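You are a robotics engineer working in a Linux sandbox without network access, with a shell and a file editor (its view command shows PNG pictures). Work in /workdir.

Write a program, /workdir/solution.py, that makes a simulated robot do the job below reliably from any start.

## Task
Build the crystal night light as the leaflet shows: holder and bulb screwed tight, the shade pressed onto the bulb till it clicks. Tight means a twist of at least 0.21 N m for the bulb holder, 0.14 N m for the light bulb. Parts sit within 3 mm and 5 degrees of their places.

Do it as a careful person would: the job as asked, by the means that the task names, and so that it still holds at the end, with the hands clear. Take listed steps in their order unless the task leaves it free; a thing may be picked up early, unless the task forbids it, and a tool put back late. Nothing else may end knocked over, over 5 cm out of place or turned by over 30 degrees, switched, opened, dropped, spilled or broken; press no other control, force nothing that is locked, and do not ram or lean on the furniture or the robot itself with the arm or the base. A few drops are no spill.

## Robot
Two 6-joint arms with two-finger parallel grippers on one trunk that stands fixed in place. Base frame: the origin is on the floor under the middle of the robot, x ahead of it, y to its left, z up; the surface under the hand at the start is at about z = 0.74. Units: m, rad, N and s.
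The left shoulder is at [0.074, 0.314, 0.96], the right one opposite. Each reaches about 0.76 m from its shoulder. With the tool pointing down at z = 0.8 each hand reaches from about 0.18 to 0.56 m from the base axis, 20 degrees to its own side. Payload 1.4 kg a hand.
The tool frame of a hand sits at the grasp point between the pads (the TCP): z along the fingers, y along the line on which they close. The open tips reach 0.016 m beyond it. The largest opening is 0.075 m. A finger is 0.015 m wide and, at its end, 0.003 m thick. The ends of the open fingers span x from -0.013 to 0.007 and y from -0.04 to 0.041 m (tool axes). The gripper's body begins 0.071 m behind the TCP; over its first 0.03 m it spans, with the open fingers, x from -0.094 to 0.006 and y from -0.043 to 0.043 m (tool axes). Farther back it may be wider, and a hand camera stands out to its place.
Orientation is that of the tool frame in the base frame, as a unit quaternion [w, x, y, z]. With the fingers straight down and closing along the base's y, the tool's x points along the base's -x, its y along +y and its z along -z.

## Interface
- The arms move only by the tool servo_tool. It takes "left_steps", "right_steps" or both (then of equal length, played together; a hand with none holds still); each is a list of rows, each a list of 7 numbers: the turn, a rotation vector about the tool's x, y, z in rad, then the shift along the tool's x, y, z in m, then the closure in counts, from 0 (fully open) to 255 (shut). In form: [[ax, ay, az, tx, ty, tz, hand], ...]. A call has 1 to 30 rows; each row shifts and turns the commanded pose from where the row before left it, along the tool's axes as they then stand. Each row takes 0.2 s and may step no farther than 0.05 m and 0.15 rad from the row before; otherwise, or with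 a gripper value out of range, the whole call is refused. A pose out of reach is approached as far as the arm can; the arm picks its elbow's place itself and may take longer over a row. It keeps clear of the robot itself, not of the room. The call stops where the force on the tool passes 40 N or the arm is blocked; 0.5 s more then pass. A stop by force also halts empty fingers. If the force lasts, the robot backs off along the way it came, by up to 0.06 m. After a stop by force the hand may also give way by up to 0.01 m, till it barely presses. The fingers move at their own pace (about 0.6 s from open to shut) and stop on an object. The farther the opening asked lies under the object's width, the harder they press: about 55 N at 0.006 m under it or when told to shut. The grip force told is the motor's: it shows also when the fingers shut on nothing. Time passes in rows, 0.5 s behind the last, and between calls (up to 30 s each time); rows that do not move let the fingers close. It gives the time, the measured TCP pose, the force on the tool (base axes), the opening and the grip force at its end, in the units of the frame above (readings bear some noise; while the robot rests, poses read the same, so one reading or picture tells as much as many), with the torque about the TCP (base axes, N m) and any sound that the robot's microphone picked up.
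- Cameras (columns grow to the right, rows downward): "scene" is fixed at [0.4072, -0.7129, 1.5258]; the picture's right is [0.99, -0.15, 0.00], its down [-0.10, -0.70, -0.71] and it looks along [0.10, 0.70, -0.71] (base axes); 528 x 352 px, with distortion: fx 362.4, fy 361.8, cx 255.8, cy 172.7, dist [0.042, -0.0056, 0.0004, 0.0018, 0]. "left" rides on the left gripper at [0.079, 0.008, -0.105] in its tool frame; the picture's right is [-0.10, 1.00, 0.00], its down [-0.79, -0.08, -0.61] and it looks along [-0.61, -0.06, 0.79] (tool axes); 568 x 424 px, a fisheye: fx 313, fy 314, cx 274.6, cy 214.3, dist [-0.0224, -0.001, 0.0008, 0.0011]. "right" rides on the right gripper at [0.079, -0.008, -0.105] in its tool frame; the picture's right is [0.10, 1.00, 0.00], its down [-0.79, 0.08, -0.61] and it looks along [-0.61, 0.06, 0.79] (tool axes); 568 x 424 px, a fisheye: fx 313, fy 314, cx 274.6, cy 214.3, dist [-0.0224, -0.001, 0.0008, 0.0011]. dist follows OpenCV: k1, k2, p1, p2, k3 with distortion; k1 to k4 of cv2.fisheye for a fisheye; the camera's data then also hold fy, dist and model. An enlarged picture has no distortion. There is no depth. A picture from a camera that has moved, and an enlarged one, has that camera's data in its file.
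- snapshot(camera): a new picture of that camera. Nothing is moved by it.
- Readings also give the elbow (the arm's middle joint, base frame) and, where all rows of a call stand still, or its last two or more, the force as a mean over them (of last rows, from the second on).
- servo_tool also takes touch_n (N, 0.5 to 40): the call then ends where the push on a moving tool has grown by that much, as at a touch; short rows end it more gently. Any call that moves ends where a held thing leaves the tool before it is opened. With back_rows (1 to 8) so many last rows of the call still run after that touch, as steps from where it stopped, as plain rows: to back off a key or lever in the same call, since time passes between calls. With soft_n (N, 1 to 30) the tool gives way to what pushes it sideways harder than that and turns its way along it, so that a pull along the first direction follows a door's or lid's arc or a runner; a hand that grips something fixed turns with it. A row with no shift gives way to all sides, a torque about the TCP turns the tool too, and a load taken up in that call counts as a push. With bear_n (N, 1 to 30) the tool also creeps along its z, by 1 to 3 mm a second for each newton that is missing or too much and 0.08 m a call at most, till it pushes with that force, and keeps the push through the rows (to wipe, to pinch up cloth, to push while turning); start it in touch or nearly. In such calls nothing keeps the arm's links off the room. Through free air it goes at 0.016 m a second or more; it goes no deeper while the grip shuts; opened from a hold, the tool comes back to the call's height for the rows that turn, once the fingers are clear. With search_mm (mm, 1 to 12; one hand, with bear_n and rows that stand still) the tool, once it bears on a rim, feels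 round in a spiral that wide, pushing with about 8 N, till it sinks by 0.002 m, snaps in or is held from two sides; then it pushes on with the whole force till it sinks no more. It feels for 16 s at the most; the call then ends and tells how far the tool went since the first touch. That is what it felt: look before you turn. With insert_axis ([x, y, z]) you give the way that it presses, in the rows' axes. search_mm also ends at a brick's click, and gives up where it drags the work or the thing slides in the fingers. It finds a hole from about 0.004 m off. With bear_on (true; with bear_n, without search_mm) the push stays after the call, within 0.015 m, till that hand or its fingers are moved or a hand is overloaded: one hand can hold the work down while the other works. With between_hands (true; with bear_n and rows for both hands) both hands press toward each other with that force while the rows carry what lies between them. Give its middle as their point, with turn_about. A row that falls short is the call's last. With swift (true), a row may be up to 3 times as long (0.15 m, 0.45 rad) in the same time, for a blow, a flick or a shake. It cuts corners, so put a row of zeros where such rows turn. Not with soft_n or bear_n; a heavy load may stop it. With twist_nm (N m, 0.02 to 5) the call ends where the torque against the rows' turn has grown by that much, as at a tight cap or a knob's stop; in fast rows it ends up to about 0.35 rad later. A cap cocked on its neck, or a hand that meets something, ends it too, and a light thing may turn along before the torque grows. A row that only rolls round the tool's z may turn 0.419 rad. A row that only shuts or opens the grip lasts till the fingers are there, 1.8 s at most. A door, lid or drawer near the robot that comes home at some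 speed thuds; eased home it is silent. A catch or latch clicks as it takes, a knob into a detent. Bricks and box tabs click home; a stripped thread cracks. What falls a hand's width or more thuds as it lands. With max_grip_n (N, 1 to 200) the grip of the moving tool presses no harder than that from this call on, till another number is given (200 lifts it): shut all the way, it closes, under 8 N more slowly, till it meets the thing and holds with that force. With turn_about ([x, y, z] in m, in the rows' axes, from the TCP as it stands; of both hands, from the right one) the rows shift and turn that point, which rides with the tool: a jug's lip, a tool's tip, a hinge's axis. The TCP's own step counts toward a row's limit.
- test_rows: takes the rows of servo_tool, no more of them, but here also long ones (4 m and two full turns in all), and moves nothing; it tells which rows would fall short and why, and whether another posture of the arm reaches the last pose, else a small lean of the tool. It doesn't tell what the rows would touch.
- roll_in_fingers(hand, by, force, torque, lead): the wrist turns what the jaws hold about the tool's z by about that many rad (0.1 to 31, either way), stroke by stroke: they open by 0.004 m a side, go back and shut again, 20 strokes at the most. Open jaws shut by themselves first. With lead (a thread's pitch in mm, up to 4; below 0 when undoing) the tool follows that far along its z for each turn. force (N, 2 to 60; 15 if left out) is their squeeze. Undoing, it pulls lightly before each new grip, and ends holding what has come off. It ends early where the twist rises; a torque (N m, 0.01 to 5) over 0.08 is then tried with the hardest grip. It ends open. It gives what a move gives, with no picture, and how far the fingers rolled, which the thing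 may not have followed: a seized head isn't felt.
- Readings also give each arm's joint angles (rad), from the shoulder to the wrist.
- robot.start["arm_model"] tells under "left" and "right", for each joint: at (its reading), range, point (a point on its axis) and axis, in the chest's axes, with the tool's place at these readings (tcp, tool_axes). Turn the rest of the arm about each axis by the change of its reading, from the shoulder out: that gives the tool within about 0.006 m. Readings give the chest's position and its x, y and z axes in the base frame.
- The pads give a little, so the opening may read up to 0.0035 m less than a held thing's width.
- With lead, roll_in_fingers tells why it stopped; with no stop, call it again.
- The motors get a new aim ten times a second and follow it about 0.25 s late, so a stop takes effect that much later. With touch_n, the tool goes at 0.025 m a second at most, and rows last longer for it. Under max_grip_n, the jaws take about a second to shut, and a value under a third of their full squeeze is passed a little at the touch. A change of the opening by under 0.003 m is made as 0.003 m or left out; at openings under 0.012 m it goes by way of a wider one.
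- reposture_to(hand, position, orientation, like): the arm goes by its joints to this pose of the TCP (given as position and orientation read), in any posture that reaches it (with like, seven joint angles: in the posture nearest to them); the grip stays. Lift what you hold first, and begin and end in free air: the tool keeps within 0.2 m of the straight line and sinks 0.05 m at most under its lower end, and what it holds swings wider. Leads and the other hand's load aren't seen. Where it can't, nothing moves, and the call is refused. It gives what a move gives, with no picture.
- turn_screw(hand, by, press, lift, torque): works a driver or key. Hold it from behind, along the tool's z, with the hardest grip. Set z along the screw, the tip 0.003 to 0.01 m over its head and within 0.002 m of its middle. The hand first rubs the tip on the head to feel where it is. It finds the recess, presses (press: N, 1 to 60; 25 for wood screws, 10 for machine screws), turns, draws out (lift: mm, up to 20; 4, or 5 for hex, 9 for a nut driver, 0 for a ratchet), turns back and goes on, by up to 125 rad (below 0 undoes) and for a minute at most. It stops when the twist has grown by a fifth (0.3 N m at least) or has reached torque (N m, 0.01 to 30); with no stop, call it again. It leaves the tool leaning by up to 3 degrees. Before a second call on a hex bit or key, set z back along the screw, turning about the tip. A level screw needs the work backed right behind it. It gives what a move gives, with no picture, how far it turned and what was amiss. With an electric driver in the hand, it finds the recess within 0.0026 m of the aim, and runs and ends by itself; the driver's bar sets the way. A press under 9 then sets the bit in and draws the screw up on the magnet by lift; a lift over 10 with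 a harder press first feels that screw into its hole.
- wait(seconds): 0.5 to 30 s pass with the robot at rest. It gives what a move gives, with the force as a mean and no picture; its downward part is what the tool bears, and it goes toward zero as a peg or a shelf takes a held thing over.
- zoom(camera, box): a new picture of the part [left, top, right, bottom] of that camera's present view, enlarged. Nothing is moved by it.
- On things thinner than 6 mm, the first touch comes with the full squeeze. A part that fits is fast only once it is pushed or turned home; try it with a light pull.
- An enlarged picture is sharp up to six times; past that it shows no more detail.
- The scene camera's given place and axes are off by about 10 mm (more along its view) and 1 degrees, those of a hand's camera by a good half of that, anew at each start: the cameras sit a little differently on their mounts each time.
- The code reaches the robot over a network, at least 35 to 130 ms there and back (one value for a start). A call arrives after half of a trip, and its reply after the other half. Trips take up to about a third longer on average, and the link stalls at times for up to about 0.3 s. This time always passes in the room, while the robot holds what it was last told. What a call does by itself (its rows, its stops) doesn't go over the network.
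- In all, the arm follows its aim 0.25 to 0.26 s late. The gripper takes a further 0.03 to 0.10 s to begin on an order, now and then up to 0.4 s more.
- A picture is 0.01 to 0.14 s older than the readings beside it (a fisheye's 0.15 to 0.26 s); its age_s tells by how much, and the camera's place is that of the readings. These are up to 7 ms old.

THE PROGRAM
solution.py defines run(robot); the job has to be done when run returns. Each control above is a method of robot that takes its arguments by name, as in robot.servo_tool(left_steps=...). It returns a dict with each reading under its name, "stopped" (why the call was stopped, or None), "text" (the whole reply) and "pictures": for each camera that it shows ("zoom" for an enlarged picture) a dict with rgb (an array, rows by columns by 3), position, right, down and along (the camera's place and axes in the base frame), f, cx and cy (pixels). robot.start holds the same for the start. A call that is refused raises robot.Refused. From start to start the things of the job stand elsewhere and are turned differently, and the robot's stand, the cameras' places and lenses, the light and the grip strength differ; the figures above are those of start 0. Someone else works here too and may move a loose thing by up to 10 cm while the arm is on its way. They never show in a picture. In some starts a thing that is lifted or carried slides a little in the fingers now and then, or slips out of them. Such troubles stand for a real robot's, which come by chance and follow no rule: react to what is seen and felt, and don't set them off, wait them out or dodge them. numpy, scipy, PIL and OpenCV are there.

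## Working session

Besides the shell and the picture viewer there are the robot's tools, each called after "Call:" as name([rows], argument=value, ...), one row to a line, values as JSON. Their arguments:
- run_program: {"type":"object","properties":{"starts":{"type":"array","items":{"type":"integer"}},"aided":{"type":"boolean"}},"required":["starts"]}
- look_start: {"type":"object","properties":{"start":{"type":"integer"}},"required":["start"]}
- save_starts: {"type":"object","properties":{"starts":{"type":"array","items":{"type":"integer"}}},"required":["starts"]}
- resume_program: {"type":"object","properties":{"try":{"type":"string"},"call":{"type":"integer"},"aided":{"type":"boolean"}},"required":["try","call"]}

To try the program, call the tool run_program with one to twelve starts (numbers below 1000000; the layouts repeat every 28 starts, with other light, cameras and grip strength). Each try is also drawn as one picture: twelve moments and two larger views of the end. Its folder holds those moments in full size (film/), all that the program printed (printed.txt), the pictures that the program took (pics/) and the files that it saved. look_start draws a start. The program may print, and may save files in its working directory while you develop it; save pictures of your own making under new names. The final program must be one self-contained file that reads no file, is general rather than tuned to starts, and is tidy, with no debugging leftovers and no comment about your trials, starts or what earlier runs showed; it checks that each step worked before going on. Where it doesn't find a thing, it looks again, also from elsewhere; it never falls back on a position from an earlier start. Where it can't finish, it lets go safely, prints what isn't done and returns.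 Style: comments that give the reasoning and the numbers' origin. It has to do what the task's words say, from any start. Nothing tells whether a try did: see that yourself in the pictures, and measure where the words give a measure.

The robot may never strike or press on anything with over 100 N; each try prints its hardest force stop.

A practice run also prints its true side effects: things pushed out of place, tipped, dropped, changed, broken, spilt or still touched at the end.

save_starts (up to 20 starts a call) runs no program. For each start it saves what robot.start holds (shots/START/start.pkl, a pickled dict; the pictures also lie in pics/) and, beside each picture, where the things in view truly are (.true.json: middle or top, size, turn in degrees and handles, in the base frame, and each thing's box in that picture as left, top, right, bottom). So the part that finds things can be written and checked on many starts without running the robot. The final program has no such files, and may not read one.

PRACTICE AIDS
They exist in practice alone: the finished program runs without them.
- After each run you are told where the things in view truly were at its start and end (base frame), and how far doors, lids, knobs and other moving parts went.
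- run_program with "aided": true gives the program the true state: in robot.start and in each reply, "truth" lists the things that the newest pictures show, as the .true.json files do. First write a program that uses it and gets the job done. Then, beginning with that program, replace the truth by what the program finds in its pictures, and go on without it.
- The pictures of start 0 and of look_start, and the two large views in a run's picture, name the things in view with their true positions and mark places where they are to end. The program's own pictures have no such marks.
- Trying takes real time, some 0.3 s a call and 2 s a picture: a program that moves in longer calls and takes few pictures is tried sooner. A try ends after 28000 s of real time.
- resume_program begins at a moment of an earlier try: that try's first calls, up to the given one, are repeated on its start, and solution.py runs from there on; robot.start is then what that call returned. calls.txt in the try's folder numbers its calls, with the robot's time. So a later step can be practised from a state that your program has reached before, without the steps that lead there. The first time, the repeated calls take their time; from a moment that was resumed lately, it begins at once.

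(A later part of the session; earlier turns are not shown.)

```bash
cd /workdir; for s in 113 120 121 128 115 123 124 125 127 130 131 140; do echo "== $s"; grep -E "TROUBLE|STEP|STOP" runs/042_start$s/log.txt | sed -E 's/##### STEP ([0-9]+).*/S\1/; s/; the commanded pose.*//; s/\(the readings.*//' | cut -c1-110 | tr '\n' '|' | cut -c1-900; echo; done
```

```text
== 113
0 S0|65 S1|  STOP ["left hand out of reach, approached as far as the arm can:row 2 (row 2: the arm would meet the robot's|165 S2|246 S3|298 S4|340 S5|  STOP stopped in row 4 (left hand): the arm was blocked|400 TROUBLE the left arm was stopped: stopped in row 4 (left hand): the arm was blocked|422 TROUBLE there is no way to take the drip dish|471 S6|483 TROUBLE the candle sleeve is not where it was|571 S7|601 TROUBLE the night light foot is not where it was|628 TROUBLE the bulb holder has not gone onto its thread|670 TROUBLE the night light foot is not where it was|717 TROUBLE the bulb holder is not where it was|810 TROUBLE the bulb holder can't be found|907 TROUBLE the bulb holder can't be found|943 TROUBLE the bulb holder is not where it was|

== 120
0 S0|67 S1|170 S2|219 S3|274 S4|322 S5|402 S6|440 S7|  STOP stopped in row 5 (right hand): the torque grew by the amount asked|  STOP stopped in row 5 (right hand): the torque grew by the amount asked|687 S8|  STOP stopped in row 11 (right hand): the torque grew by the amount asked|  STOP stopped in row 5 (right hand): the torque grew by the amount asked|890 S9|1000 TROUBLE the shade is not square on the bulb|1036 TROUBLE the shade is not square on the bulb|1062 TROUBLE the shade is not square on the bulb|1092 TROUBLE the shade is not square on the bulb|1121 TROUBLE the shade is not square on the bulb|

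== 121
0 S0|68 S1|102 TROUBLE the night light foot is not where it was|210 S2|266 S3|  STOP stopped in row 3 (left hand): the force on the tool passed its limit at 41 N |290 TROUBLE the left arm was stopped: stopped in row 3 (left hand): the force on the tool passed its limit at |  STOP stopped in row 1 (left hand): the force on the tool passed its limit at 40 N |325 TROUBLE the left arm was stopped: stopped in row 1 (left hand): the force on the tool passed its limit at |361 TROUBLE the brass bead is not squarely between the fingers|428 S4|474 S5|481 TROUBLE there is no way to take the drip dish|516 S6|573 S7|  STOP stopped in row 14 (right hand): the torque grew by the amount asked|  STOP stopped in row 5 (right hand): the torque grew by the amount asked|  STOP stopped in row 5 (right hand): the torque grew by the amount asked|830 S8|  STOP stopped in row 22 (right hand): the torque grew by t

== 128
0 S0|66 S1|155 S2|206 S3|258 S4|307 S5|390 S6|431 S7|  STOP ["right hand out of reach, approached as far as the arm can:row 4 (row 4: the arm would meet the robot'|440 TROUBLE the arm was stopped on its way|  STOP ["right hand out of reach, approached as far as the arm can:row 4 (row 4: the arm would meet the robot'|443 TROUBLE the arm was stopped on its way|  STOP ["right hand out of reach, approached as far as the arm can:row 4 (row 4: the arm would meet the robot'|447 TROUBLE the arm was stopped on its way|  STOP ["right hand out of reach, approached as far as the arm can:row 4 (row 4: the arm would meet the robot'|450 TROUBLE the arm was stopped on its way|  STOP ["right hand out of reach, approached as far as the arm can:row 4 (row 4: the arm would meet the robot'|454 TROUBLE the arm was stopped on its way|  STOP ["right hand out of reach, approached as far as the arm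 can:row 4 (row

== 115
0 S0|69 S1|208 S2|260 S3|312 S4|369 S5|418 S6|457 S7|  STOP stopped in row 11 (right hand): the torque grew by the amount asked|  STOP stopped in row 5 (right hand): the torque grew by the amount asked|700 S8|  STOP stopped in row 6 (right hand): the torque grew by the amount asked|  STOP stopped in row 5 (right hand): the torque grew by the amount asked|903 S9|

== 123
0 S0|69 S1|137 S2|187 S3|195 TROUBLE there is no way to take the brass bead|202 TROUBLE there is no way to take the brass bead|252 S4|295 S5|338 S6|381 S7|  STOP stopped in row 21 (right hand): the torque grew by the amount asked|  STOP stopped in row 5 (right hand): the torque grew by the amount asked|  STOP stopped in row 5 (right hand): the torque grew by the amount asked|633 S8|  STOP stopped in row 21 (right hand): the torque grew by the amount asked|  STOP stopped in row 5 (right hand): the torque grew by the amount asked|  STOP stopped in row 5 (right hand): the torque grew by the amount asked|849 S9|

== 124
0 S0|64 S1|114 TROUBLE the bronze collar is not where it was|  STOP stopped in row 3 (left hand): the force on the tool passed its limit at 42 N |143 TROUBLE the left arm was stopped: stopped in row 3 (left hand): the force on the tool passed its limit at |  STOP stopped in row 3 (left hand): the force on the tool passed its limit at 40 N |167 TROUBLE the left arm was stopped: stopped in row 3 (left hand): the force on the tool passed its limit at |  STOP stopped in row 3 (left hand): the force on the tool passed its limit at 41 N |194 TROUBLE the left arm was stopped: stopped in row 3 (left hand): the force on the tool passed its limit at |  STOP stopped in row 3 (left hand): the force on the tool passed its limit at 46 N |222 TROUBLE the left arm was stopped: stopped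 in row 3 (left hand): the force on the tool passed its limit at |259 TROUBLE the bronze collar is not squarely between t

== 125
0 S0|67 S1|  STOP stopped in row 5 (left hand): the held thing left the tool|136 TROUBLE the bronze collar is not where it was|143 TROUBLE there is no way to take the bronze collar|193 S2|203 TROUBLE the large crystal ball is not where it was|249 S3|309 S4|353 S5|406 S6|446 S7|  STOP stopped in row 5 (right hand): the torque grew by the amount asked|  STOP stopped in row 6 (right hand): the torque grew by the amount asked|718 S8|  STOP ['right hand out of reach, approached as far as the arm can:row 18 (row 18: the arm would meet the othe|  STOP ['right hand out of reach, approached as far as the arm can:row 17 (row 17: the arm would meet the othe|  STOP ['right hand out of reach, approached as far as the arm can:row 17 (row 17: the arm would meet the othe|  STOP ['right hand out of reach, approached as far as the arm can:row 17 (row 17: the arm would meet the othe|  STOP ['right hand out

== 127
0 S0|64 S1|181 S2|227 S3|281 S4|333 S5|401 S6|439 S7|505 TROUBLE the night light foot is not where it was|  STOP stopped in row 6 (right hand): the torque grew by the amount asked|  STOP stopped in row 5 (right hand): the torque grew by the amount asked|722 S8|772 TROUBLE the light bulb has not gone onto its thread|790 TROUBLE the light bulb has not gone onto its thread|  STOP stopped in row 21 (right hand): the torque grew by the amount asked|  STOP stopped in row 5 (right hand): the torque grew by the amount asked|  STOP stopped in row 5 (right hand): the torque grew by the amount asked|1020 S9|1114 TROUBLE the shade has not clicked|1124 TROUBLE the night light foot is not where it was|1181 TROUBLE the shade has not clicked|1185 TROUBLE the night light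 foot is not where it was|1205 TROUBLE the night light foot is not where it was|1221 TROUBLE the night light foot is not where it was|12

== 130
0 S0|65 S1|129 S2|185 S3|242 S4|  STOP stopped in row 6 (left hand): the held thing left the tool|264 TROUBLE the small crystal ball is not where it was|323 S5|390 S6|436 S7|  STOP stopped in row 12 (right hand): the torque grew by the amount asked|  STOP stopped in row 5 (right hand): the torque grew by the amount asked|687 S8|  STOP stopped in row 21 (right hand): the torque grew by the amount asked|  STOP stopped in row 5 (right hand): the torque grew by the amount asked|  STOP stopped in row 5 (right hand): the torque grew by the amount asked|893 S9|923 TROUBLE out of reach|

== 131
0 S0|64 S1|102 TROUBLE there is no way to take the bronze collar|156 S2|199 S3|255 S4|301 S5|364 S6|407 S7|  STOP stopped in row 6 (right hand): the torque grew by the amount asked|  STOP stopped in row 17 (right hand): the torque grew by the amount asked|  STOP stopped in row 9 (right hand): the torque grew by the amount asked|  STOP stopped in row 6 (right hand): the torque grew by the amount asked|669 S8|775 TROUBLE the night light foot is not where it was|  STOP stopped in row 20 (right hand): the torque grew by the amount asked|  STOP stopped in row 5 (right hand): the torque grew by the amount asked|  STOP stopped in row 5 (right hand): the torque grew by the amount asked|956 S9|984 TROUBLE out of reach|

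== 140
0 S0|64 S1|160 S2|210 S3|270 S4|351 S5|415 S6|460 S7|  STOP stopped in row 12 (right hand): the torque grew by the amount asked|  STOP stopped in row 5 (right hand): the torque grew by the amount asked|720 S8|  STOP stopped in row 1 (right hand): the force on the tool passed its limit at 40 N |762 TROUBLE the right arm was stopped: stopped in row 1 (right hand): the force on the tool passed its limit a|  STOP stopped in row 24 (right hand): the torque grew by the amount asked|  STOP stopped in row 5 (right hand): the torque grew by the amount asked|  STOP stopped in row 5 (right hand): the torque grew by the amount asked|978 S9|
```

```bash
cd /workdir && ls && wc -l src/*.py
```

```text
__pycache__
an1.py
an2.py
an3.py
an4.py
an5.py
an6.py
dev.py
ed.py
kin.py
kin0.py
mk.sh
mont.py
old
pics
reach.py
runs
shots
solution.py
src
start0
t1.py
t10.py
t11.py
t12.py
t13.py
t14.py
t15.py
t16.py
t17.py
t18.py
t19.py
t2.py
t20.py
t21.py
t22.py
t23.py
t24.py
t25.py
t26.py
t27.py
t28.py
t29.py
t3.py
t30.py
t31.py
t32.py
t33.py
t4.py
t40.py
t41.py
t42.py
t43.py
t44.py
t45.py
t46.py
t47.py
t48.py
t49.py
t5.py
t50.py
t51.py
t52.py
t53.py
t54.py
t55.py
t56.py
t57.py
t58.py
t59.py
t6.py
t60.py
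t7.py
t8.py
t9.py
tl.py
v
    80 src/a_geo.py
   139 src/b_shapes.py
   216 src/c_view.py
   183 src/d_kin.py
     1 src/e0.py
     9 src/e1.py
    15 src/e10.py
     5 src/e11.py
    21 src/e12.py
    16 src/e13.py
    15 src/e14.py
    29 src/e15.py
     3 src/e16.py
    39 src/e17.py
    40 src/e18.py
    20 src/e19.py
    14 src/e2.py
    10 src/e20.py
    24 src/e21.py
    20 src/e22.py
    28 src/e3.py
    22 src/e4.py
    31 src/e5.py
    17 src/e6.py
    25 src/e7.py
     9 src/e8.py
    16 src/e9.py
   106 src/e_room.py
   376 src/f_arm.py
   141 src/g_eyes.py
   395 src/ga_map.py
   234 src/h_hands.py
   222 src/i_build.py
   211 src/j_screw.py
   166 src/k_shade.py
    60 src/l_job.py
    30 src/x0.py
    84 src/x1.py
    82 src/x2.py
  3154 total
```

```bash
cd /workdir && cat src/a_geo.py src/b_shapes.py src/d_kin.py src/e_room.py
```

```text
from itertools import chain, product

import cv2
import numpy as np
from scipy.optimize import least_squares
from scipy.spatial.transform import Rotation

# ----------------------------------------------------------------------------------------------
# Geometry
# ----------------------------------------------------------------------------------------------
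UP = np.array([0.0, 0.0, 1.0])
DEG = np.pi / 180


def norm(v):
    return float(np.sqrt(np.dot(v, v)))


def unit(v):
    v = np.asarray(v, float)
    return v / (np.linalg.norm(v, axis=-1, keepdims=True) + 1e-12)


def cross(a, b):
    return np.array([a[1] * b[2] - a[2] * b[1], a[2] * b[0] - a[0] * b[2], a[0] * b[1] - a[1] * b[0]])


def turn(v):
    """Rotation matrix of a rotation vector."""
    t = norm(v)
    if t < 1e-12:
        return np.eye(3)
    x, y, z = np.asarray(v) / t
    k = np.array([[0, -z, y], [z, 0, -x], [-y, x, 0]])
    return np.eye(3) + np.sin(t) * k + (1 - np.cos(t)) * k @ k


def rotvec(m):
    return Rotation.from_matrix(m).as_rotvec()


def angle(a, b):
    return float(np.arctan2(norm(cross(a, b)), np.dot(a, b)))


def swing(a, b):
    """The smallest rotation that takes direction a to direction b."""
    return turn(unit(cross(a, b)) * angle(a, b))


def across(a):
    """Two unit vectors at right angles to a and to each other."""
    e = unit(cross(a, [1.0, 0, 0] if abs(a[0]) < 0.8 else [0, 1.0, 0]))
    return e, cross(a, e)


def leaning(tilt, azimuth):
    return np.array([np.sin(tilt) * np.cos(azimuth), np.sin(tilt) * np.sin(azimuth), np.cos(tilt)])


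def tilted(tilts, step):
    """Axes at those tilts (degrees) in all directions, about step degrees apart."""
    return [leaning(t * DEG, a) for t in tilts
            for a in np.linspace(0, 2 * np.pi, max(1, int(360 * np.sin(t * DEG) / step)), endpoint=False)]


def flat(v):
    return np.asarray(v) * [1.0, 1.0, 0.0]


def over_by(value, limit):
    """By how much a value exceeds a limit, or 0."""
    return np.maximum(value - limit, 0)


def nearest_rotation(m):
    u, _, v = np.linalg.svd(m)
    return u @ v


# ----------------------------------------------------------------------------------------------
# Shapes.  Every part is turned on a lathe, so a profile describes it: points (r, z) in mm from
# the middle of its height, running up the outside; z points up in the finished lamp.  A third
# number marks a corner that shows as a line even where it is not part of the silhouette (or,
# if negative, one that is not there at all).
# ----------------------------------------------------------------------------------------------
class Shape:
    def __init__(self, name, profile, size=None):
        self.name = name
        self.r, self.z = np.array([p[:2] for p in profile], float).T * 1e-3
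        self.sharp = np.array([p[2] if len(p) > 2 else 0 for p in profile], float)
        self.radius, self.top, self.bottom = self.r.max(), self.z.max(), self.z.min()
        self.reach = np.hypot(self.r, self.z).max()
        self.size = size or self.reach  # radius of what a close look has to take in

    def contains(self, r, z):
        """Whether points, given by radius and height, lie inside the profile (crossing count)."""
        r0, z0, r1, z1 = self.r, self.z, np.roll(self.r, -1), np.roll(self.z, -1)
        inside = np.zeros(r.shape, bool)
        for k in np.flatnonzero(z0 != z1):
            at = r0[k] + (z - z0[k]) * (r1[k] - r0[k]) / (z1[k] - z0[k])
            inside ^= ((z0[k] > z) != (z1[k] > z)) & (r < at)
        return inside

    def depth(self, axis):
        """How far the part reaches below its middle when its axis points that way."""
        return float(np.max(self.r * np.hypot(axis[0], axis[1]) - self.z * axis[2]))

    def hides(self, points, eye, centre, axis):
        """Whether the part lies on the way from each point to the eye."""
        way = unit(eye - points)
        rel = points - centre
        mid = -np.sum(rel * way, 1)
        t = np.maximum(mid[:, None] + self.reach * np.linspace(-1, 1, 25), 0.002)
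        x = rel[:, None] + way[:, None] * t[..., None]
        z = x @ axis
        r = np.sqrt(np.maximum(np.sum(x * x, 2) - z * z, 0))
        return (self.contains(r + 3e-4, z + 3e-4) & self.contains(r + 3e-4, z - 3e-4)).any(1)

    def outline(self, centre, axis, eye, step):
        """Points, tangents and weights of the lines that the part shows to an eye."""
        v = eye - centre
        h = v @ axis
        rho = norm(v - h * axis) + 1e-9
        e1 = (v - h * axis) / rho if rho > 1e-6 else across(axis)[0]
        e2 = cross(axis, e1)
        r, z = self.r, self.z
        nr, nz = np.roll(z, -1) - z, r - np.roll(r, -1)
        limit = nr * r - nz * (h - z)  # a face is seen where nr * rho * cos(phi) exceeds this

        # Circles: at sharp corners, and wherever a seen face borders on one that is turned away.
        count = np.where(r > 0, np.maximum(6, 2 * np.pi * r / step), 0).astype(int)
        k = np.repeat(np.arange(len(r)), count)
        phi = (np.arange(len(k)) - (np.cumsum(count) - count)[k] + 0.5) / count[k] * 2 * np.pi
        after = nr[k] * rho * np.cos(phi) > limit[k]
        before = nr[k - 1] * rho * np.cos(phi) > limit[k - 1]
        convex = (nr[k - 1] * nz[k] - nz[k - 1] * nr[k]) > 0
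        weight = np.where(after & before, self.sharp[k], (after != before) & convex & (self.sharp[k] >= 0))
        k, phi, weight = k[weight > 0], phi[weight > 0], weight[weight > 0]
        rr, zz, dr, dz, dphi = [r[k]], [z[k]], [0 * phi], [0 * phi], [1 + 0 * phi]
        phis, weights = [phi], [weight]

        # Straight silhouettes of the cones and cylinders.
        for k in np.flatnonzero((nr > 0) & (np.abs(limit) < nr * rho)):
            n = int(np.hypot(nr[k], nz[k]) / step + 0.7)
            s = np.tile((np.arange(n) + 0.5) / max(n, 1), 2)
            phis.append(np.repeat([1.0, -1.0], n) * np.arccos(limit[k] / (nr[k] * rho)))
            for values, new in ((rr, r[k] - s * nz[k]), (zz, z[k] + s * nr[k]), (dr, 0 * s - nz[k]),
                                (dz, 0 * s + nr[k]), (dphi, 0 * s), (weights, 0 * s + 1)):
                values.append(new)
        rr, zz, dr, dz, dphi, phi = (np.concatenate(a)[:, None] for a in (rr, zz, dr, dz, dphi, phis))
        out = np.cos(phi) * e1 + np.sin(phi) * e2
        points = centre + rr * out + zz * axis
        tangents = unit(dr * out + dz * axis + dphi * (np.cos(phi) * e2 - np.sin(phi) * e1))
        seen = ~self.hides(points, eye, centre, axis)
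        return points[seen], tangents[seen], np.concatenate(weights)[seen]


class Fingertip:
    """The outline of a finger's end as the hand's camera sees it, from the pad's near corner (mm)."""
    name, radius, reach = "fingertip", 0.02, 0.03
    CORNER = np.array([0.0056, 0, 0.016])
    LINE = np.array([(-19, 0, 0.35), (-7.3, 0, 13.5), (-4.7, 0, 16.1), (5.6, 0, 16), (6.2, 1, 15.6), (6.2, 1.9, 16.15),
                     (6.2, 2.76, 15.44), (6.2, 7.45, -11.1), (6.2, 9.8, -16.9)]) * 1e-3 - CORNER

    def __init__(self, rot, sign):
        self.line = self.LINE * [1, sign, 1] @ rot.T

    def outline(self, centre, axis, eye, step):
        counts = [int(norm(b - a) / step * 2) + 1 for a, b in zip(self.line, self.line[1:])]
        points = [np.linspace(a, b, 2 * n + 1)[1::2] for a, b, n in zip(self.line, self.line[1:], counts)]
        return centre + np.concatenate(points), np.repeat(unit(np.diff(self.line, axis=0)), counts, 0), np.ones(sum(counts))


def arc(radius, z, first, last, n):
    return [(radius * np.cos(a), z + radius * np.sin(a)) for a in np.linspace(first, last, n)]


def bored(outside):
    """Adds the 11 mm through hole, with its 1 mm chamfer at each end, to a profile."""
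    lo, hi = outside[0][1], outside[-1][1]
    return [(5.5, lo + 1, 0.7), (6.5, lo, 0.5)] + outside + [(6.5, hi, 0.5), (5.5, hi - 1, 0.7)]


def ball(radius, half):
    a = np.arcsin(half / radius)
    return bored(arc(radius, 0, -a, a, 17))


COLLAR = Shape("bronze collar", bored([(17, -6, 1), (17, 2, 0.7), (12, 6)]))
LARGE_BALL = Shape("large crystal ball", ball(23, 21))
BEAD = Shape("brass bead", bored([(9, -6), (12, -4, 0.7), (12, 4, 0.7), (9, 6)]))
SMALL_BALL = Shape("small crystal ball", ball(18.5, 16.5))
DISH = Shape("drip dish", bored([(11, -11), (34, -5.1), (34, -4.1, 1), (10.9, -8.4, 0.3), (10.9, 11, 1)]))
SLEEVE = Shape("candle sleeve", bored([(11, -18.8, 1), (11, 18.8, 1)]))
HOLDER = Shape("bulb holder", [(0, -9), (5.35, -9), (5.35, -17.9, 0.5), (6.35, -18.9, 0.5), (11, -18.9, 0.5),
                               (15, -14.9, 0.5), (15, 3.7, 0.7), (15, 18.9, 1), (8.2, 18.9, 0.3), (7.2, 17.9, 0.5),
                               (7.2, 9), (0, 9)])
BULB = Shape("light bulb", [(0, -35.1), (4.4, -35.1), (6.5, -30.8), (6.5, -19.7, 0.3), (7.9, -18.2), (10.9, -8.2)]
             + arc(20.9, 14.2, -46.5 * DEG, 90 * DEG, 17))
SHADE = Shape("small lampshade", [(0, -47), (61.5, -47), (60, -43, 1), (42.2, 25.7, 1), (40.2, 30, 1), (0, 30)])
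# The foot's heights count from the table.
FOOT = Shape("night light foot", [(0, 0), (52, 0), (52, 9, 0.7), (46.3, 10.4, 0.5), (44.1, 16.5, 0.7), (15, 24),
                                  (5, 24), (5, 194), (4, 196), (0, 196)], 0.055)
# The rod's upper end, from its tip: 12 mm of thread, then the plain shaft.
ROD, ROD_END = (Shape("rod", [(0, -length), (5, -length, -1), (5, -11.9, 1), (4.9, -11.4), (4.9, -2.5), (3.95, 0, 1),
                              (0, 0)], 0.02) for length in (36, 20))
SHAFT = Shape("rod", [(0, -15), (5, -15, -1), (5, 15, -1), (0, 15)])
# Sleeve, holder and bulb as one, from the holder's middle: so tall a shape tells its distance well.
CANDLE = Shape("candle", [(0, -57), (11, -57, 1), (11, -18.9, 0.5), (15, -14.9, 0.5), (15, 3.7, 0.7), (15, 18.9, 1),
                          (7.9, 18.9), (10.9, 29.8)] + arc(20.9, 52.2, -46.5 * DEG, 90 * DEG, 17))
STACK = [COLLAR, LARGE_BALL, BEAD, SMALL_BALL, DISH, SLEEVE]  # in the leaflet's order
BALLS = (LARGE_BALL, SMALL_BALL)
# Heights over the table in the finished lamp (m): the rod's tip, and the middle of each part.
ROD_TOP = 0.196
HEIGHTS = {FOOT: 0.0, COLLAR: 0.030, LARGE_BALL: 0.057, BEAD: 0.084, SMALL_BALL: 0.1065, DISH: 0.134,
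           SLEEVE: 0.1638, HOLDER: 0.202, BULB: 0.240, SHADE: 0.266}


# ----------------------------------------------------------------------------------------------
# Kinematics.  The figures are the left arm's model from robot.start["arm_model"], turned back to
# zero readings; the right arm is its mirror image.
# ----------------------------------------------------------------------------------------------
JOINT_POINTS = np.array([[0.06, 0.3, 0.9191], [0.08, 0.3, 0.96], [0.08, 0.3, 1.224],
                         [0.02, 0.3, 1.469], [-0.0195, 0.3, 1.543], [0.02, 0.2648, 1.543]])
JOINT_AXES = np.array([[0, 0, -1.0], [0, 1, 0], [0, 1, 0], [0, 1, 0], [-1, 0, 0], [0, 1, 0]])
TCP_AT_ZERO = np.array([0.064, 0.1338, 1.543])
TOOL_AT_ZERO = np.array([[1.0, 0, 0], [0, 0, -1], [0, 1, 0]])
JOINT_LOW = np.array([-2.583, -1.536, 0.035, -1.536, 0.035, -2.059])
JOINT_HIGH = np.array([3.019, 2.059, 3.054, 1.536, 3.107, 2.059])
MIRROR = {"left": np.array([1.0, 1, 1]), "right": np.array([1.0, -1, 1])}
SKEW = np.array([np.cross(np.eye(3), a) for a in JOINT_AXES])


def forward(q, side):
    """TCP, tool axes and joint points for one set of joint angles or for many."""
    q = np.asarray(q, float)
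    rot = np.broadcast_to(np.eye(3), q.shape[:-1] + (3, 3))
    shift = np.zeros(q.shape[:-1] + (3,))
    points = []
    for i, (at, k) in enumerate(zip(JOINT_POINTS, SKEW)):
        points.append(rot @ at + shift)
        t = q[..., i, None, None]
        rot = rot @ (np.eye(3) + np.sin(t) * k + (1 - np.cos(t)) * (k @ k))
        shift = points[-1] - rot @ at
    m = MIRROR[side]
    return (rot @ TCP_AT_ZERO + shift) * m, rot @ TOOL_AT_ZERO * np.outer(m, m), np.stack(points, -2) * m


def inverse(p, rot, side, straightest=0.96):
    """Joint angles with the elbow up, for one pose or for many; NaN where the cosine of the elbow's
    bend would exceed straightest, since a nearly straight arm can't be steered finely."""
    m = MIRROR[side]
    p, rot = np.asarray(p) * m, rot * np.outer(m, m)
    wrist = p - 0.044 * rot[..., 0] - 0.1662 * rot[..., 2] - [0.06, 0.3, 0.96]
    base = np.arctan2(wrist[..., 1], wrist[..., 0])
    c, s = np.cos(base)[..., None], np.sin(base)[..., None]
    out, side_way, up = c * rot[..., 0, :] + s * rot[..., 1, :], c * rot[..., 1, :] - s * rot[..., 0, :], rot[..., 2, :]
    bend = np.arctan2(out[..., 2], up[..., 2]) % (2 * np.pi)
    x = np.hypot(wrist[..., 0], wrist[..., 1]) - 0.074 * np.sin(bend) - 0.02
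    z = wrist[..., 2] - 0.074 * np.cos(bend)
    upper, fore = 0.264, np.hypot(0.06, 0.245)
    cos_elbow = (x * x + z * z - upper ** 2 - fore ** 2) / (2 * upper * fore)
    elbow = np.where(np.abs(cos_elbow) < straightest, np.arccos(np.clip(cos_elbow, -1, 1)), np.nan)
    q2 = np.arctan2(x, z) - np.arctan2(fore * np.sin(elbow), upper + fore * cos_elbow)
    q3 = elbow + np.arctan2(0.06, 0.245)
    level = np.cos(bend)[..., None] * out - np.sin(bend)[..., None] * up
    return np.stack([-base, q2, q3, bend - q2 - q3, np.arccos(np.clip(-side_way[..., 2], -1, 1)),
                     np.arctan2(level[..., 1], level[..., 0])], -1)


def jacobian(q, side):
    """How the TCP shifts and the tool turns with each joint."""
    p, rot, _ = forward(q, side)
    ps, rots, _ = forward(q + 1e-5 * np.eye(6), side)
    return np.c_[ps - p, rotvec(rots @ rot.T)].T / 1e-5


def joint_room(q):
    """Distance to the nearest joint stop (rad); negative where a pose is out of reach."""
    return np.nan_to_num(np.minimum(q - JOINT_LOW, JOINT_HIGH - q).min(-1), nan=-1.0)


def attitude(yaw, lean):
    """Tool axes: the fingers lean from straight down toward the heading yaw, the camera under them."""
    return turn(UP * yaw) @ np.diag([-1.0, 1, -1]) @ turn([0, -lean, 0])


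def friction_lag(q):
    """How far each joint trails its command (rad).  The lag grows with the weight on the joint."""
    tcp, rot, points = forward(q, "left")
    out = np.stack([np.cos(q[..., 0]), -np.sin(q[..., 0]), 0 * q[..., 0]], -1)
    hand = tcp - rot @ [0.044, 0, 0.1]
    shoulder = np.abs(np.sum((0.5 * hand + 0.5 * points[..., 2, :] - points[..., 1, :]) * out, -1))
    wrist = np.abs(np.sum((hand - points[..., 3, :]) * out, -1))
    one = np.ones_like(wrist)
    return np.stack([0.008 * one, 0.005 + 0.06 * shoulder, 0.016 * one, 0.010 + 0.16 * wrist,
                     0.013 * one, 0.012 * one], -1)


# Measured with the hand's camera against small steps of each joint (rad): half the play between
# a reading and its link, and how far a joint that breaks loose may miss its aim.
PLAY = np.array([3.2, 1.2, 1.0, 1.2, 1.5, 1.0]) * 1e-3
JUMP = np.array([1.2, 3, 4, 4, 4, 2]) * 1e-3
# A joint pulls toward its command like a spring (N m/rad); one that trails by 0.24 rad counts as blocked.
STIFFNESS = np.array([80.0, 80, 80, 10, 10, 10])
MOST_LEAD = 0.225


# ----------------------------------------------------------------------------------------------
# Calibration.  The readings come from the motors, so each arm is modelled with an offset at each
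# joint, a shift of its base and an error in its camera's mount (15 numbers).  They are fitted to
# everything the camera has seen: things that stand still, the table's level and the fingertips.
# ----------------------------------------------------------------------------------------------
class Mark:
    """Stands for a thing as long as it stays in one place, whose height is known within doubt (m)."""

    def __init__(self, height, doubt):
        self.height, self.doubt = height, doubt


class Calibration:
    # Expected sizes of the errors, from the robot's description: 2 to 6 degrees and some
    # millimetres at the fingertips; 6 mm and 0.6 degrees at the camera.
    SPREAD = np.r_[np.array([1.0, 2, 2, 3.5, 3, 3]) * DEG, [0.008] * 3, [0.007] * 3, [0.7 * DEG] * 3]
    MIDDLE = np.array([0, 0.1, 1.9, 1.14, 1.57, 0])

    def __init__(self, side, mount_place, mount_axes):
        self.side, self.mount_place, self.mount_axes = side, mount_place, mount_axes
        self.set(np.zeros(15))
        self.sightings, self.plumbs, self.tips = [], [], []

    def set(self, x):
        self.x = x
        self.shift = x[6:9] + forward(self.MIDDLE, self.side)[0] - forward(self.MIDDLE + x[:6], self.side)[0]
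        self.eye, self.axes = self.mount_place + x[9:12], turn(x[12:]) @ self.mount_axes

    def tool(self, q):
        p, rot, _ = forward(q + self.x[:6], self.side)
        return p + self.shift, rot

    def joints(self, p, rot):
        return inverse(p - self.shift, rot, self.side) - self.x[:6]

    def camera(self, q):
        p, rot = self.tool(q)
        return p + rot @ self.eye, rot @ self.axes

    def readings(self, picture):
        """The joint readings behind a picture; its camera pose has more digits than they do."""
        rot = nearest_rotation(np.c_[picture["right"], picture["down"], picture["along"]]) @ self.mount_axes.T
        return inverse(picture["position"] - rot @ self.mount_place, rot, self.side, np.inf)

    def note(self, view, fit, mark):
        """Files a sighting of a thing that stands at the same place as long as it has this mark."""
        spread = np.linalg.inv(fit.info + np.diag([0.02 ** -2] * 3 + [0.1 ** -2] * 3))[:3, :3]
        d = fit.centre - view.eye
        # The joints' play leaves about 0.6 mm; an edge may lie 0.8 px off, which tells on the distance.
        far = 0.005 + 0.8 / (fit.shape.radius * view.scale(fit.centre))
        spread = spread + 0.0006 ** 2 * np.eye(3) + far ** 2 * np.outer(d, d)
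        root = np.linalg.cholesky(np.linalg.inv(view.axes.T @ spread @ view.axes)).T
        self.sightings.append((view.q, view.axes.T @ d, root, mark))
        if fit.shape is FOOT:
            # The foot stands plumb, which tells how the camera is tilted.
            spread = np.linalg.inv(fit.info + np.diag([0.02 ** -2] * 3 + [0.1 ** -2] * 3))[3:, 3:]
            t = np.cross(np.eye(3), fit.axis) @ view.axes
            root = np.linalg.cholesky(np.linalg.inv(t.T @ spread @ t + 0.006 ** 2 * np.eye(3))).T
            self.plumbs.append((view.q, view.axes.T @ fit.axis, root))

    def forget(self, mark):
        self.sightings = [row for row in self.sightings if row[3] is not mark]

    def solve(self):
        """Refits the model; gives the place of each mark."""
        def columns(rows, *shapes):
            return [np.array([row[i] for row in rows]).reshape(-1, *shape) for i, shape in enumerate(shapes)]

        marks = list(dict.fromkeys(row[3] for row in self.sightings))
        index = np.array([marks.index(row[3]) for row in self.sightings], int)
        height, doubt = columns([(m.height, m.doubt) for m in marks], (), ())
        q, seen, root = columns(self.sightings, (6,), (3,), (3, 3))
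        plumb_q, plumb, plumb_root = columns(self.plumbs, (6,), (3,), (3, 3))
        tip, tip_ray = columns(self.tips, (3,), (3,))

        def misfit(x):
            self.set(x[:15])
            eye, axes = self.camera(q)
            places = x[15:].reshape(-1, 3)
            gap = np.einsum("nij,nj->ni", root, np.einsum("nji,nj->ni", axes, places[index] - eye) - seen)
            lean = np.einsum("nij,nj->ni", plumb_root, self.camera(plumb_q)[1][:, 2] - plumb)
            fingers = (unit((tip - self.eye) @ self.axes) - tip_ray) / 0.002
            soft = np.r_[gap.ravel(), lean.ravel(), (places[:, 2] - height) / doubt]  # a misfit among these counts little
            return np.r_[soft / (1 + (soft / 2.5) ** 2) ** 0.25, fingers.ravel(), x[:15] / self.SPREAD]

        eye, axes = self.camera(q)
        guess = eye + np.einsum("nij,nj->ni", axes, seen)
        start = np.concatenate([self.x] + [np.median(guess[index == i], 0) for i in range(len(marks))])
        result = least_squares(misfit, start, x_scale=np.r_[self.SPREAD, [0.005] * 3 * len(marks)], max_nfev=40)
        self.set(result.x[:15])
        return dict(zip(marks, result.x[15:].reshape(-1, 3)))


# ----------------------------------------------------------------------------------------------
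# The room: what stands where, and how near the hand comes to it
# ----------------------------------------------------------------------------------------------
TABLE = 0.74
BOARD = 0.008  # thickness of the two parts boards

# Each shape as rounded drums (radius, bottom, top, rounding; mm), for keeping clear of it.
SOLIDS = {
    COLLAR: [(17, -6, 6, 1)], LARGE_BALL: [(23, -23, 23, 23)], BEAD: [(12, -6, 6, 1)],
    SMALL_BALL: [(18.5, -18.5, 18.5, 18.5)], DISH: [(34, -11, -5, 1), (11, -11, 11, 0)],
    SLEEVE: [(11, -19, 19, 0)], HOLDER: [(15, -19, 19, 0)], BULB: [(21, -7, 35, 21), (8, -35, 0, 2)],
    FOOT: [(52, 0, 18, 2), (25, 0, 27, 5), (5, 0, 196, 0)],
    SHADE: [(62, -47, -10, 0), (52, -10, 30, 0), (7.3, 0, 47, 1)],
}


class Thing:
    """A part in its place; score tells how well it was recognised there, and is 0 once it is lost."""

    def __init__(self, shape, centre, axis, score=1.0):
        self.shape, self.centre, self.axis = shape, np.array(centre, float), np.array(axis, float)
        self.score, self.mark = score, None

    def distance(self, points):
        rel = points - self.centre
        z = rel @ self.axis
        r = np.sqrt(np.maximum(np.sum(rel * rel, -1) - z * z, 0))
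        best = np.inf
        for radius, lo, hi, soft in np.array(SOLIDS[self.shape]) * 1e-3:
            a, b = r - radius + soft, np.abs(z - (lo + hi) / 2) - (hi - lo) / 2 + soft
            best = np.minimum(best, np.hypot(np.maximum(a, 0), np.maximum(b, 0)) + np.minimum(np.maximum(a, b), 0) - soft)
        return best

    def hull(self):
        """Points on its surface, but for those on anything as thin as the rod."""
        out = leaning(np.full(16, np.pi / 2), np.arange(16) * np.pi / 8)[:2].T @ np.array(across(self.axis))
        r, z = (a[self.shape.r > 0.006, None, None] for a in (self.shape.r, self.shape.z))
        return (self.centre + r * out + z * self.axis).reshape(-1, 3)


class Box:
    def __init__(self, centre, half, axes=np.eye(3)):
        self.centre, self.half, self.axes = np.array(centre, float), np.array(half, float), axes

    def distance(self, points):
        d = np.abs((points - self.centre) @ self.axes) - self.half
        return np.linalg.norm(np.maximum(d, 0), axis=-1) + np.minimum(d.max(-1), 0)

    def outside(self, points):
        """Distance from its outline, seen from above; negative over it."""
        d = (np.abs((points - self.centre) @ self.axes) - self.half)[..., :2]
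        return np.linalg.norm(np.maximum(d, 0), axis=-1) + np.minimum(d.max(-1), 0)


class Room:
    def __init__(self):
        self.things, self.boards, self.studs, self.front = {}, [], [], 0.0
        # The robot's own beam, trunk and shoulders, as far out as test_rows keeps the hand from them.
        self.walls = [Box([0, 0, 0.822], [0.171, 0.435, 0.027]), Box([0, 0, 0.7], [0.045, 0.18, 0.37]),
                      Box([0.02, 0.3, 0.93], [0.085, 0.08, 0.045]), Box([0.02, -0.3, 0.93], [0.085, 0.08, 0.045])]

    def add_board(self, board, studs):
        self.boards.append(board)
        self.studs += [Box(board.centre + board.axes @ [x, y, (BOARD + height) / 2], [width / 2, width / 2, height / 2], board.axes)
                       for x, y, width, height in np.array(studs) * 1e-3]

    def level(self, point):
        """Height of the surface under a point."""
        return TABLE + BOARD * any(b.outside(point) < 0 for b in self.boards)

    def rest_height(self, thing):
        """The height that a resting thing's middle must have, and how sure that is."""
        shape = thing.shape
        if shape is FOOT:
            return TABLE, 0.0005
        out = min([b.outside(thing.centre) for b in self.boards], default=1)
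        if shape.radius < abs(out) and out < 0.1:
            return self.level(thing.centre) + shape.depth(thing.axis) - 0.0005, 0.0012
        return TABLE + BOARD / 2 + shape.depth(thing.axis), 0.005

    def floor_distance(self, points):
        return np.min([points[..., 2] - TABLE] + [b.distance(points) for b in self.boards], 0)

    def distance(self, points, skip=()):
        """Distance to all that stands on the table and the boards."""
        others = [t for s, t in self.things.items() if s not in skip] + self.studs + self.walls
        return np.min([np.ones(points.shape[:-1])] + [t.distance(points) for t in others], 0)


# The hand as spheres (x, y, z, radius; mm, tool axes).  A finger's y counts from its pad.
FINGER = np.array([(4.5, 1.5, 14.5, 1.5), (-4.5, 1.5, 14.5, 1.5), (4.5, 2, 6, 2.5), (-11, 2, 6, 2.5), (4, 3, -5, 3.5),
                   (-8, 3, -5, 3.5), (-20, 3, -5, 3.5), (2, 5, -20, 6), (-15, 5, -20, 6), (-32, 5, -20, 6),
                   (0, 10, -38, 10), (-28, 10, -38, 10), (-55, 10, -38, 10), (-3, 11, -56, 13),
                   (-42, 11, -56, 13), (-78, 11, -58, 13)]) * 1e-3
BODY = np.array([(x, y, -81, 16) for x in (-79, -56, -33, -9) for y in (-30, -10, 10, 30)]
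                + [(-44, 0, -118, 40), (-44, 0, -160, 40), (20, 0, -118, 10), (45, 0, -118, 10),
                   (68, 0, -115, 12), (84, 0, -111, 19)]) * 1e-3
TIPS = np.tile(np.arange(len(FINGER)) < 7, 2)  # the spheres that come near the surface in a grasp


def hand_spheres(opening):
    fingers = np.r_[FINGER, FINGER]
    fingers[:, 1] = (fingers[:, 1] + opening / 2) * np.repeat([1, -1], len(FINGER))
    return np.r_[fingers, BODY]
```

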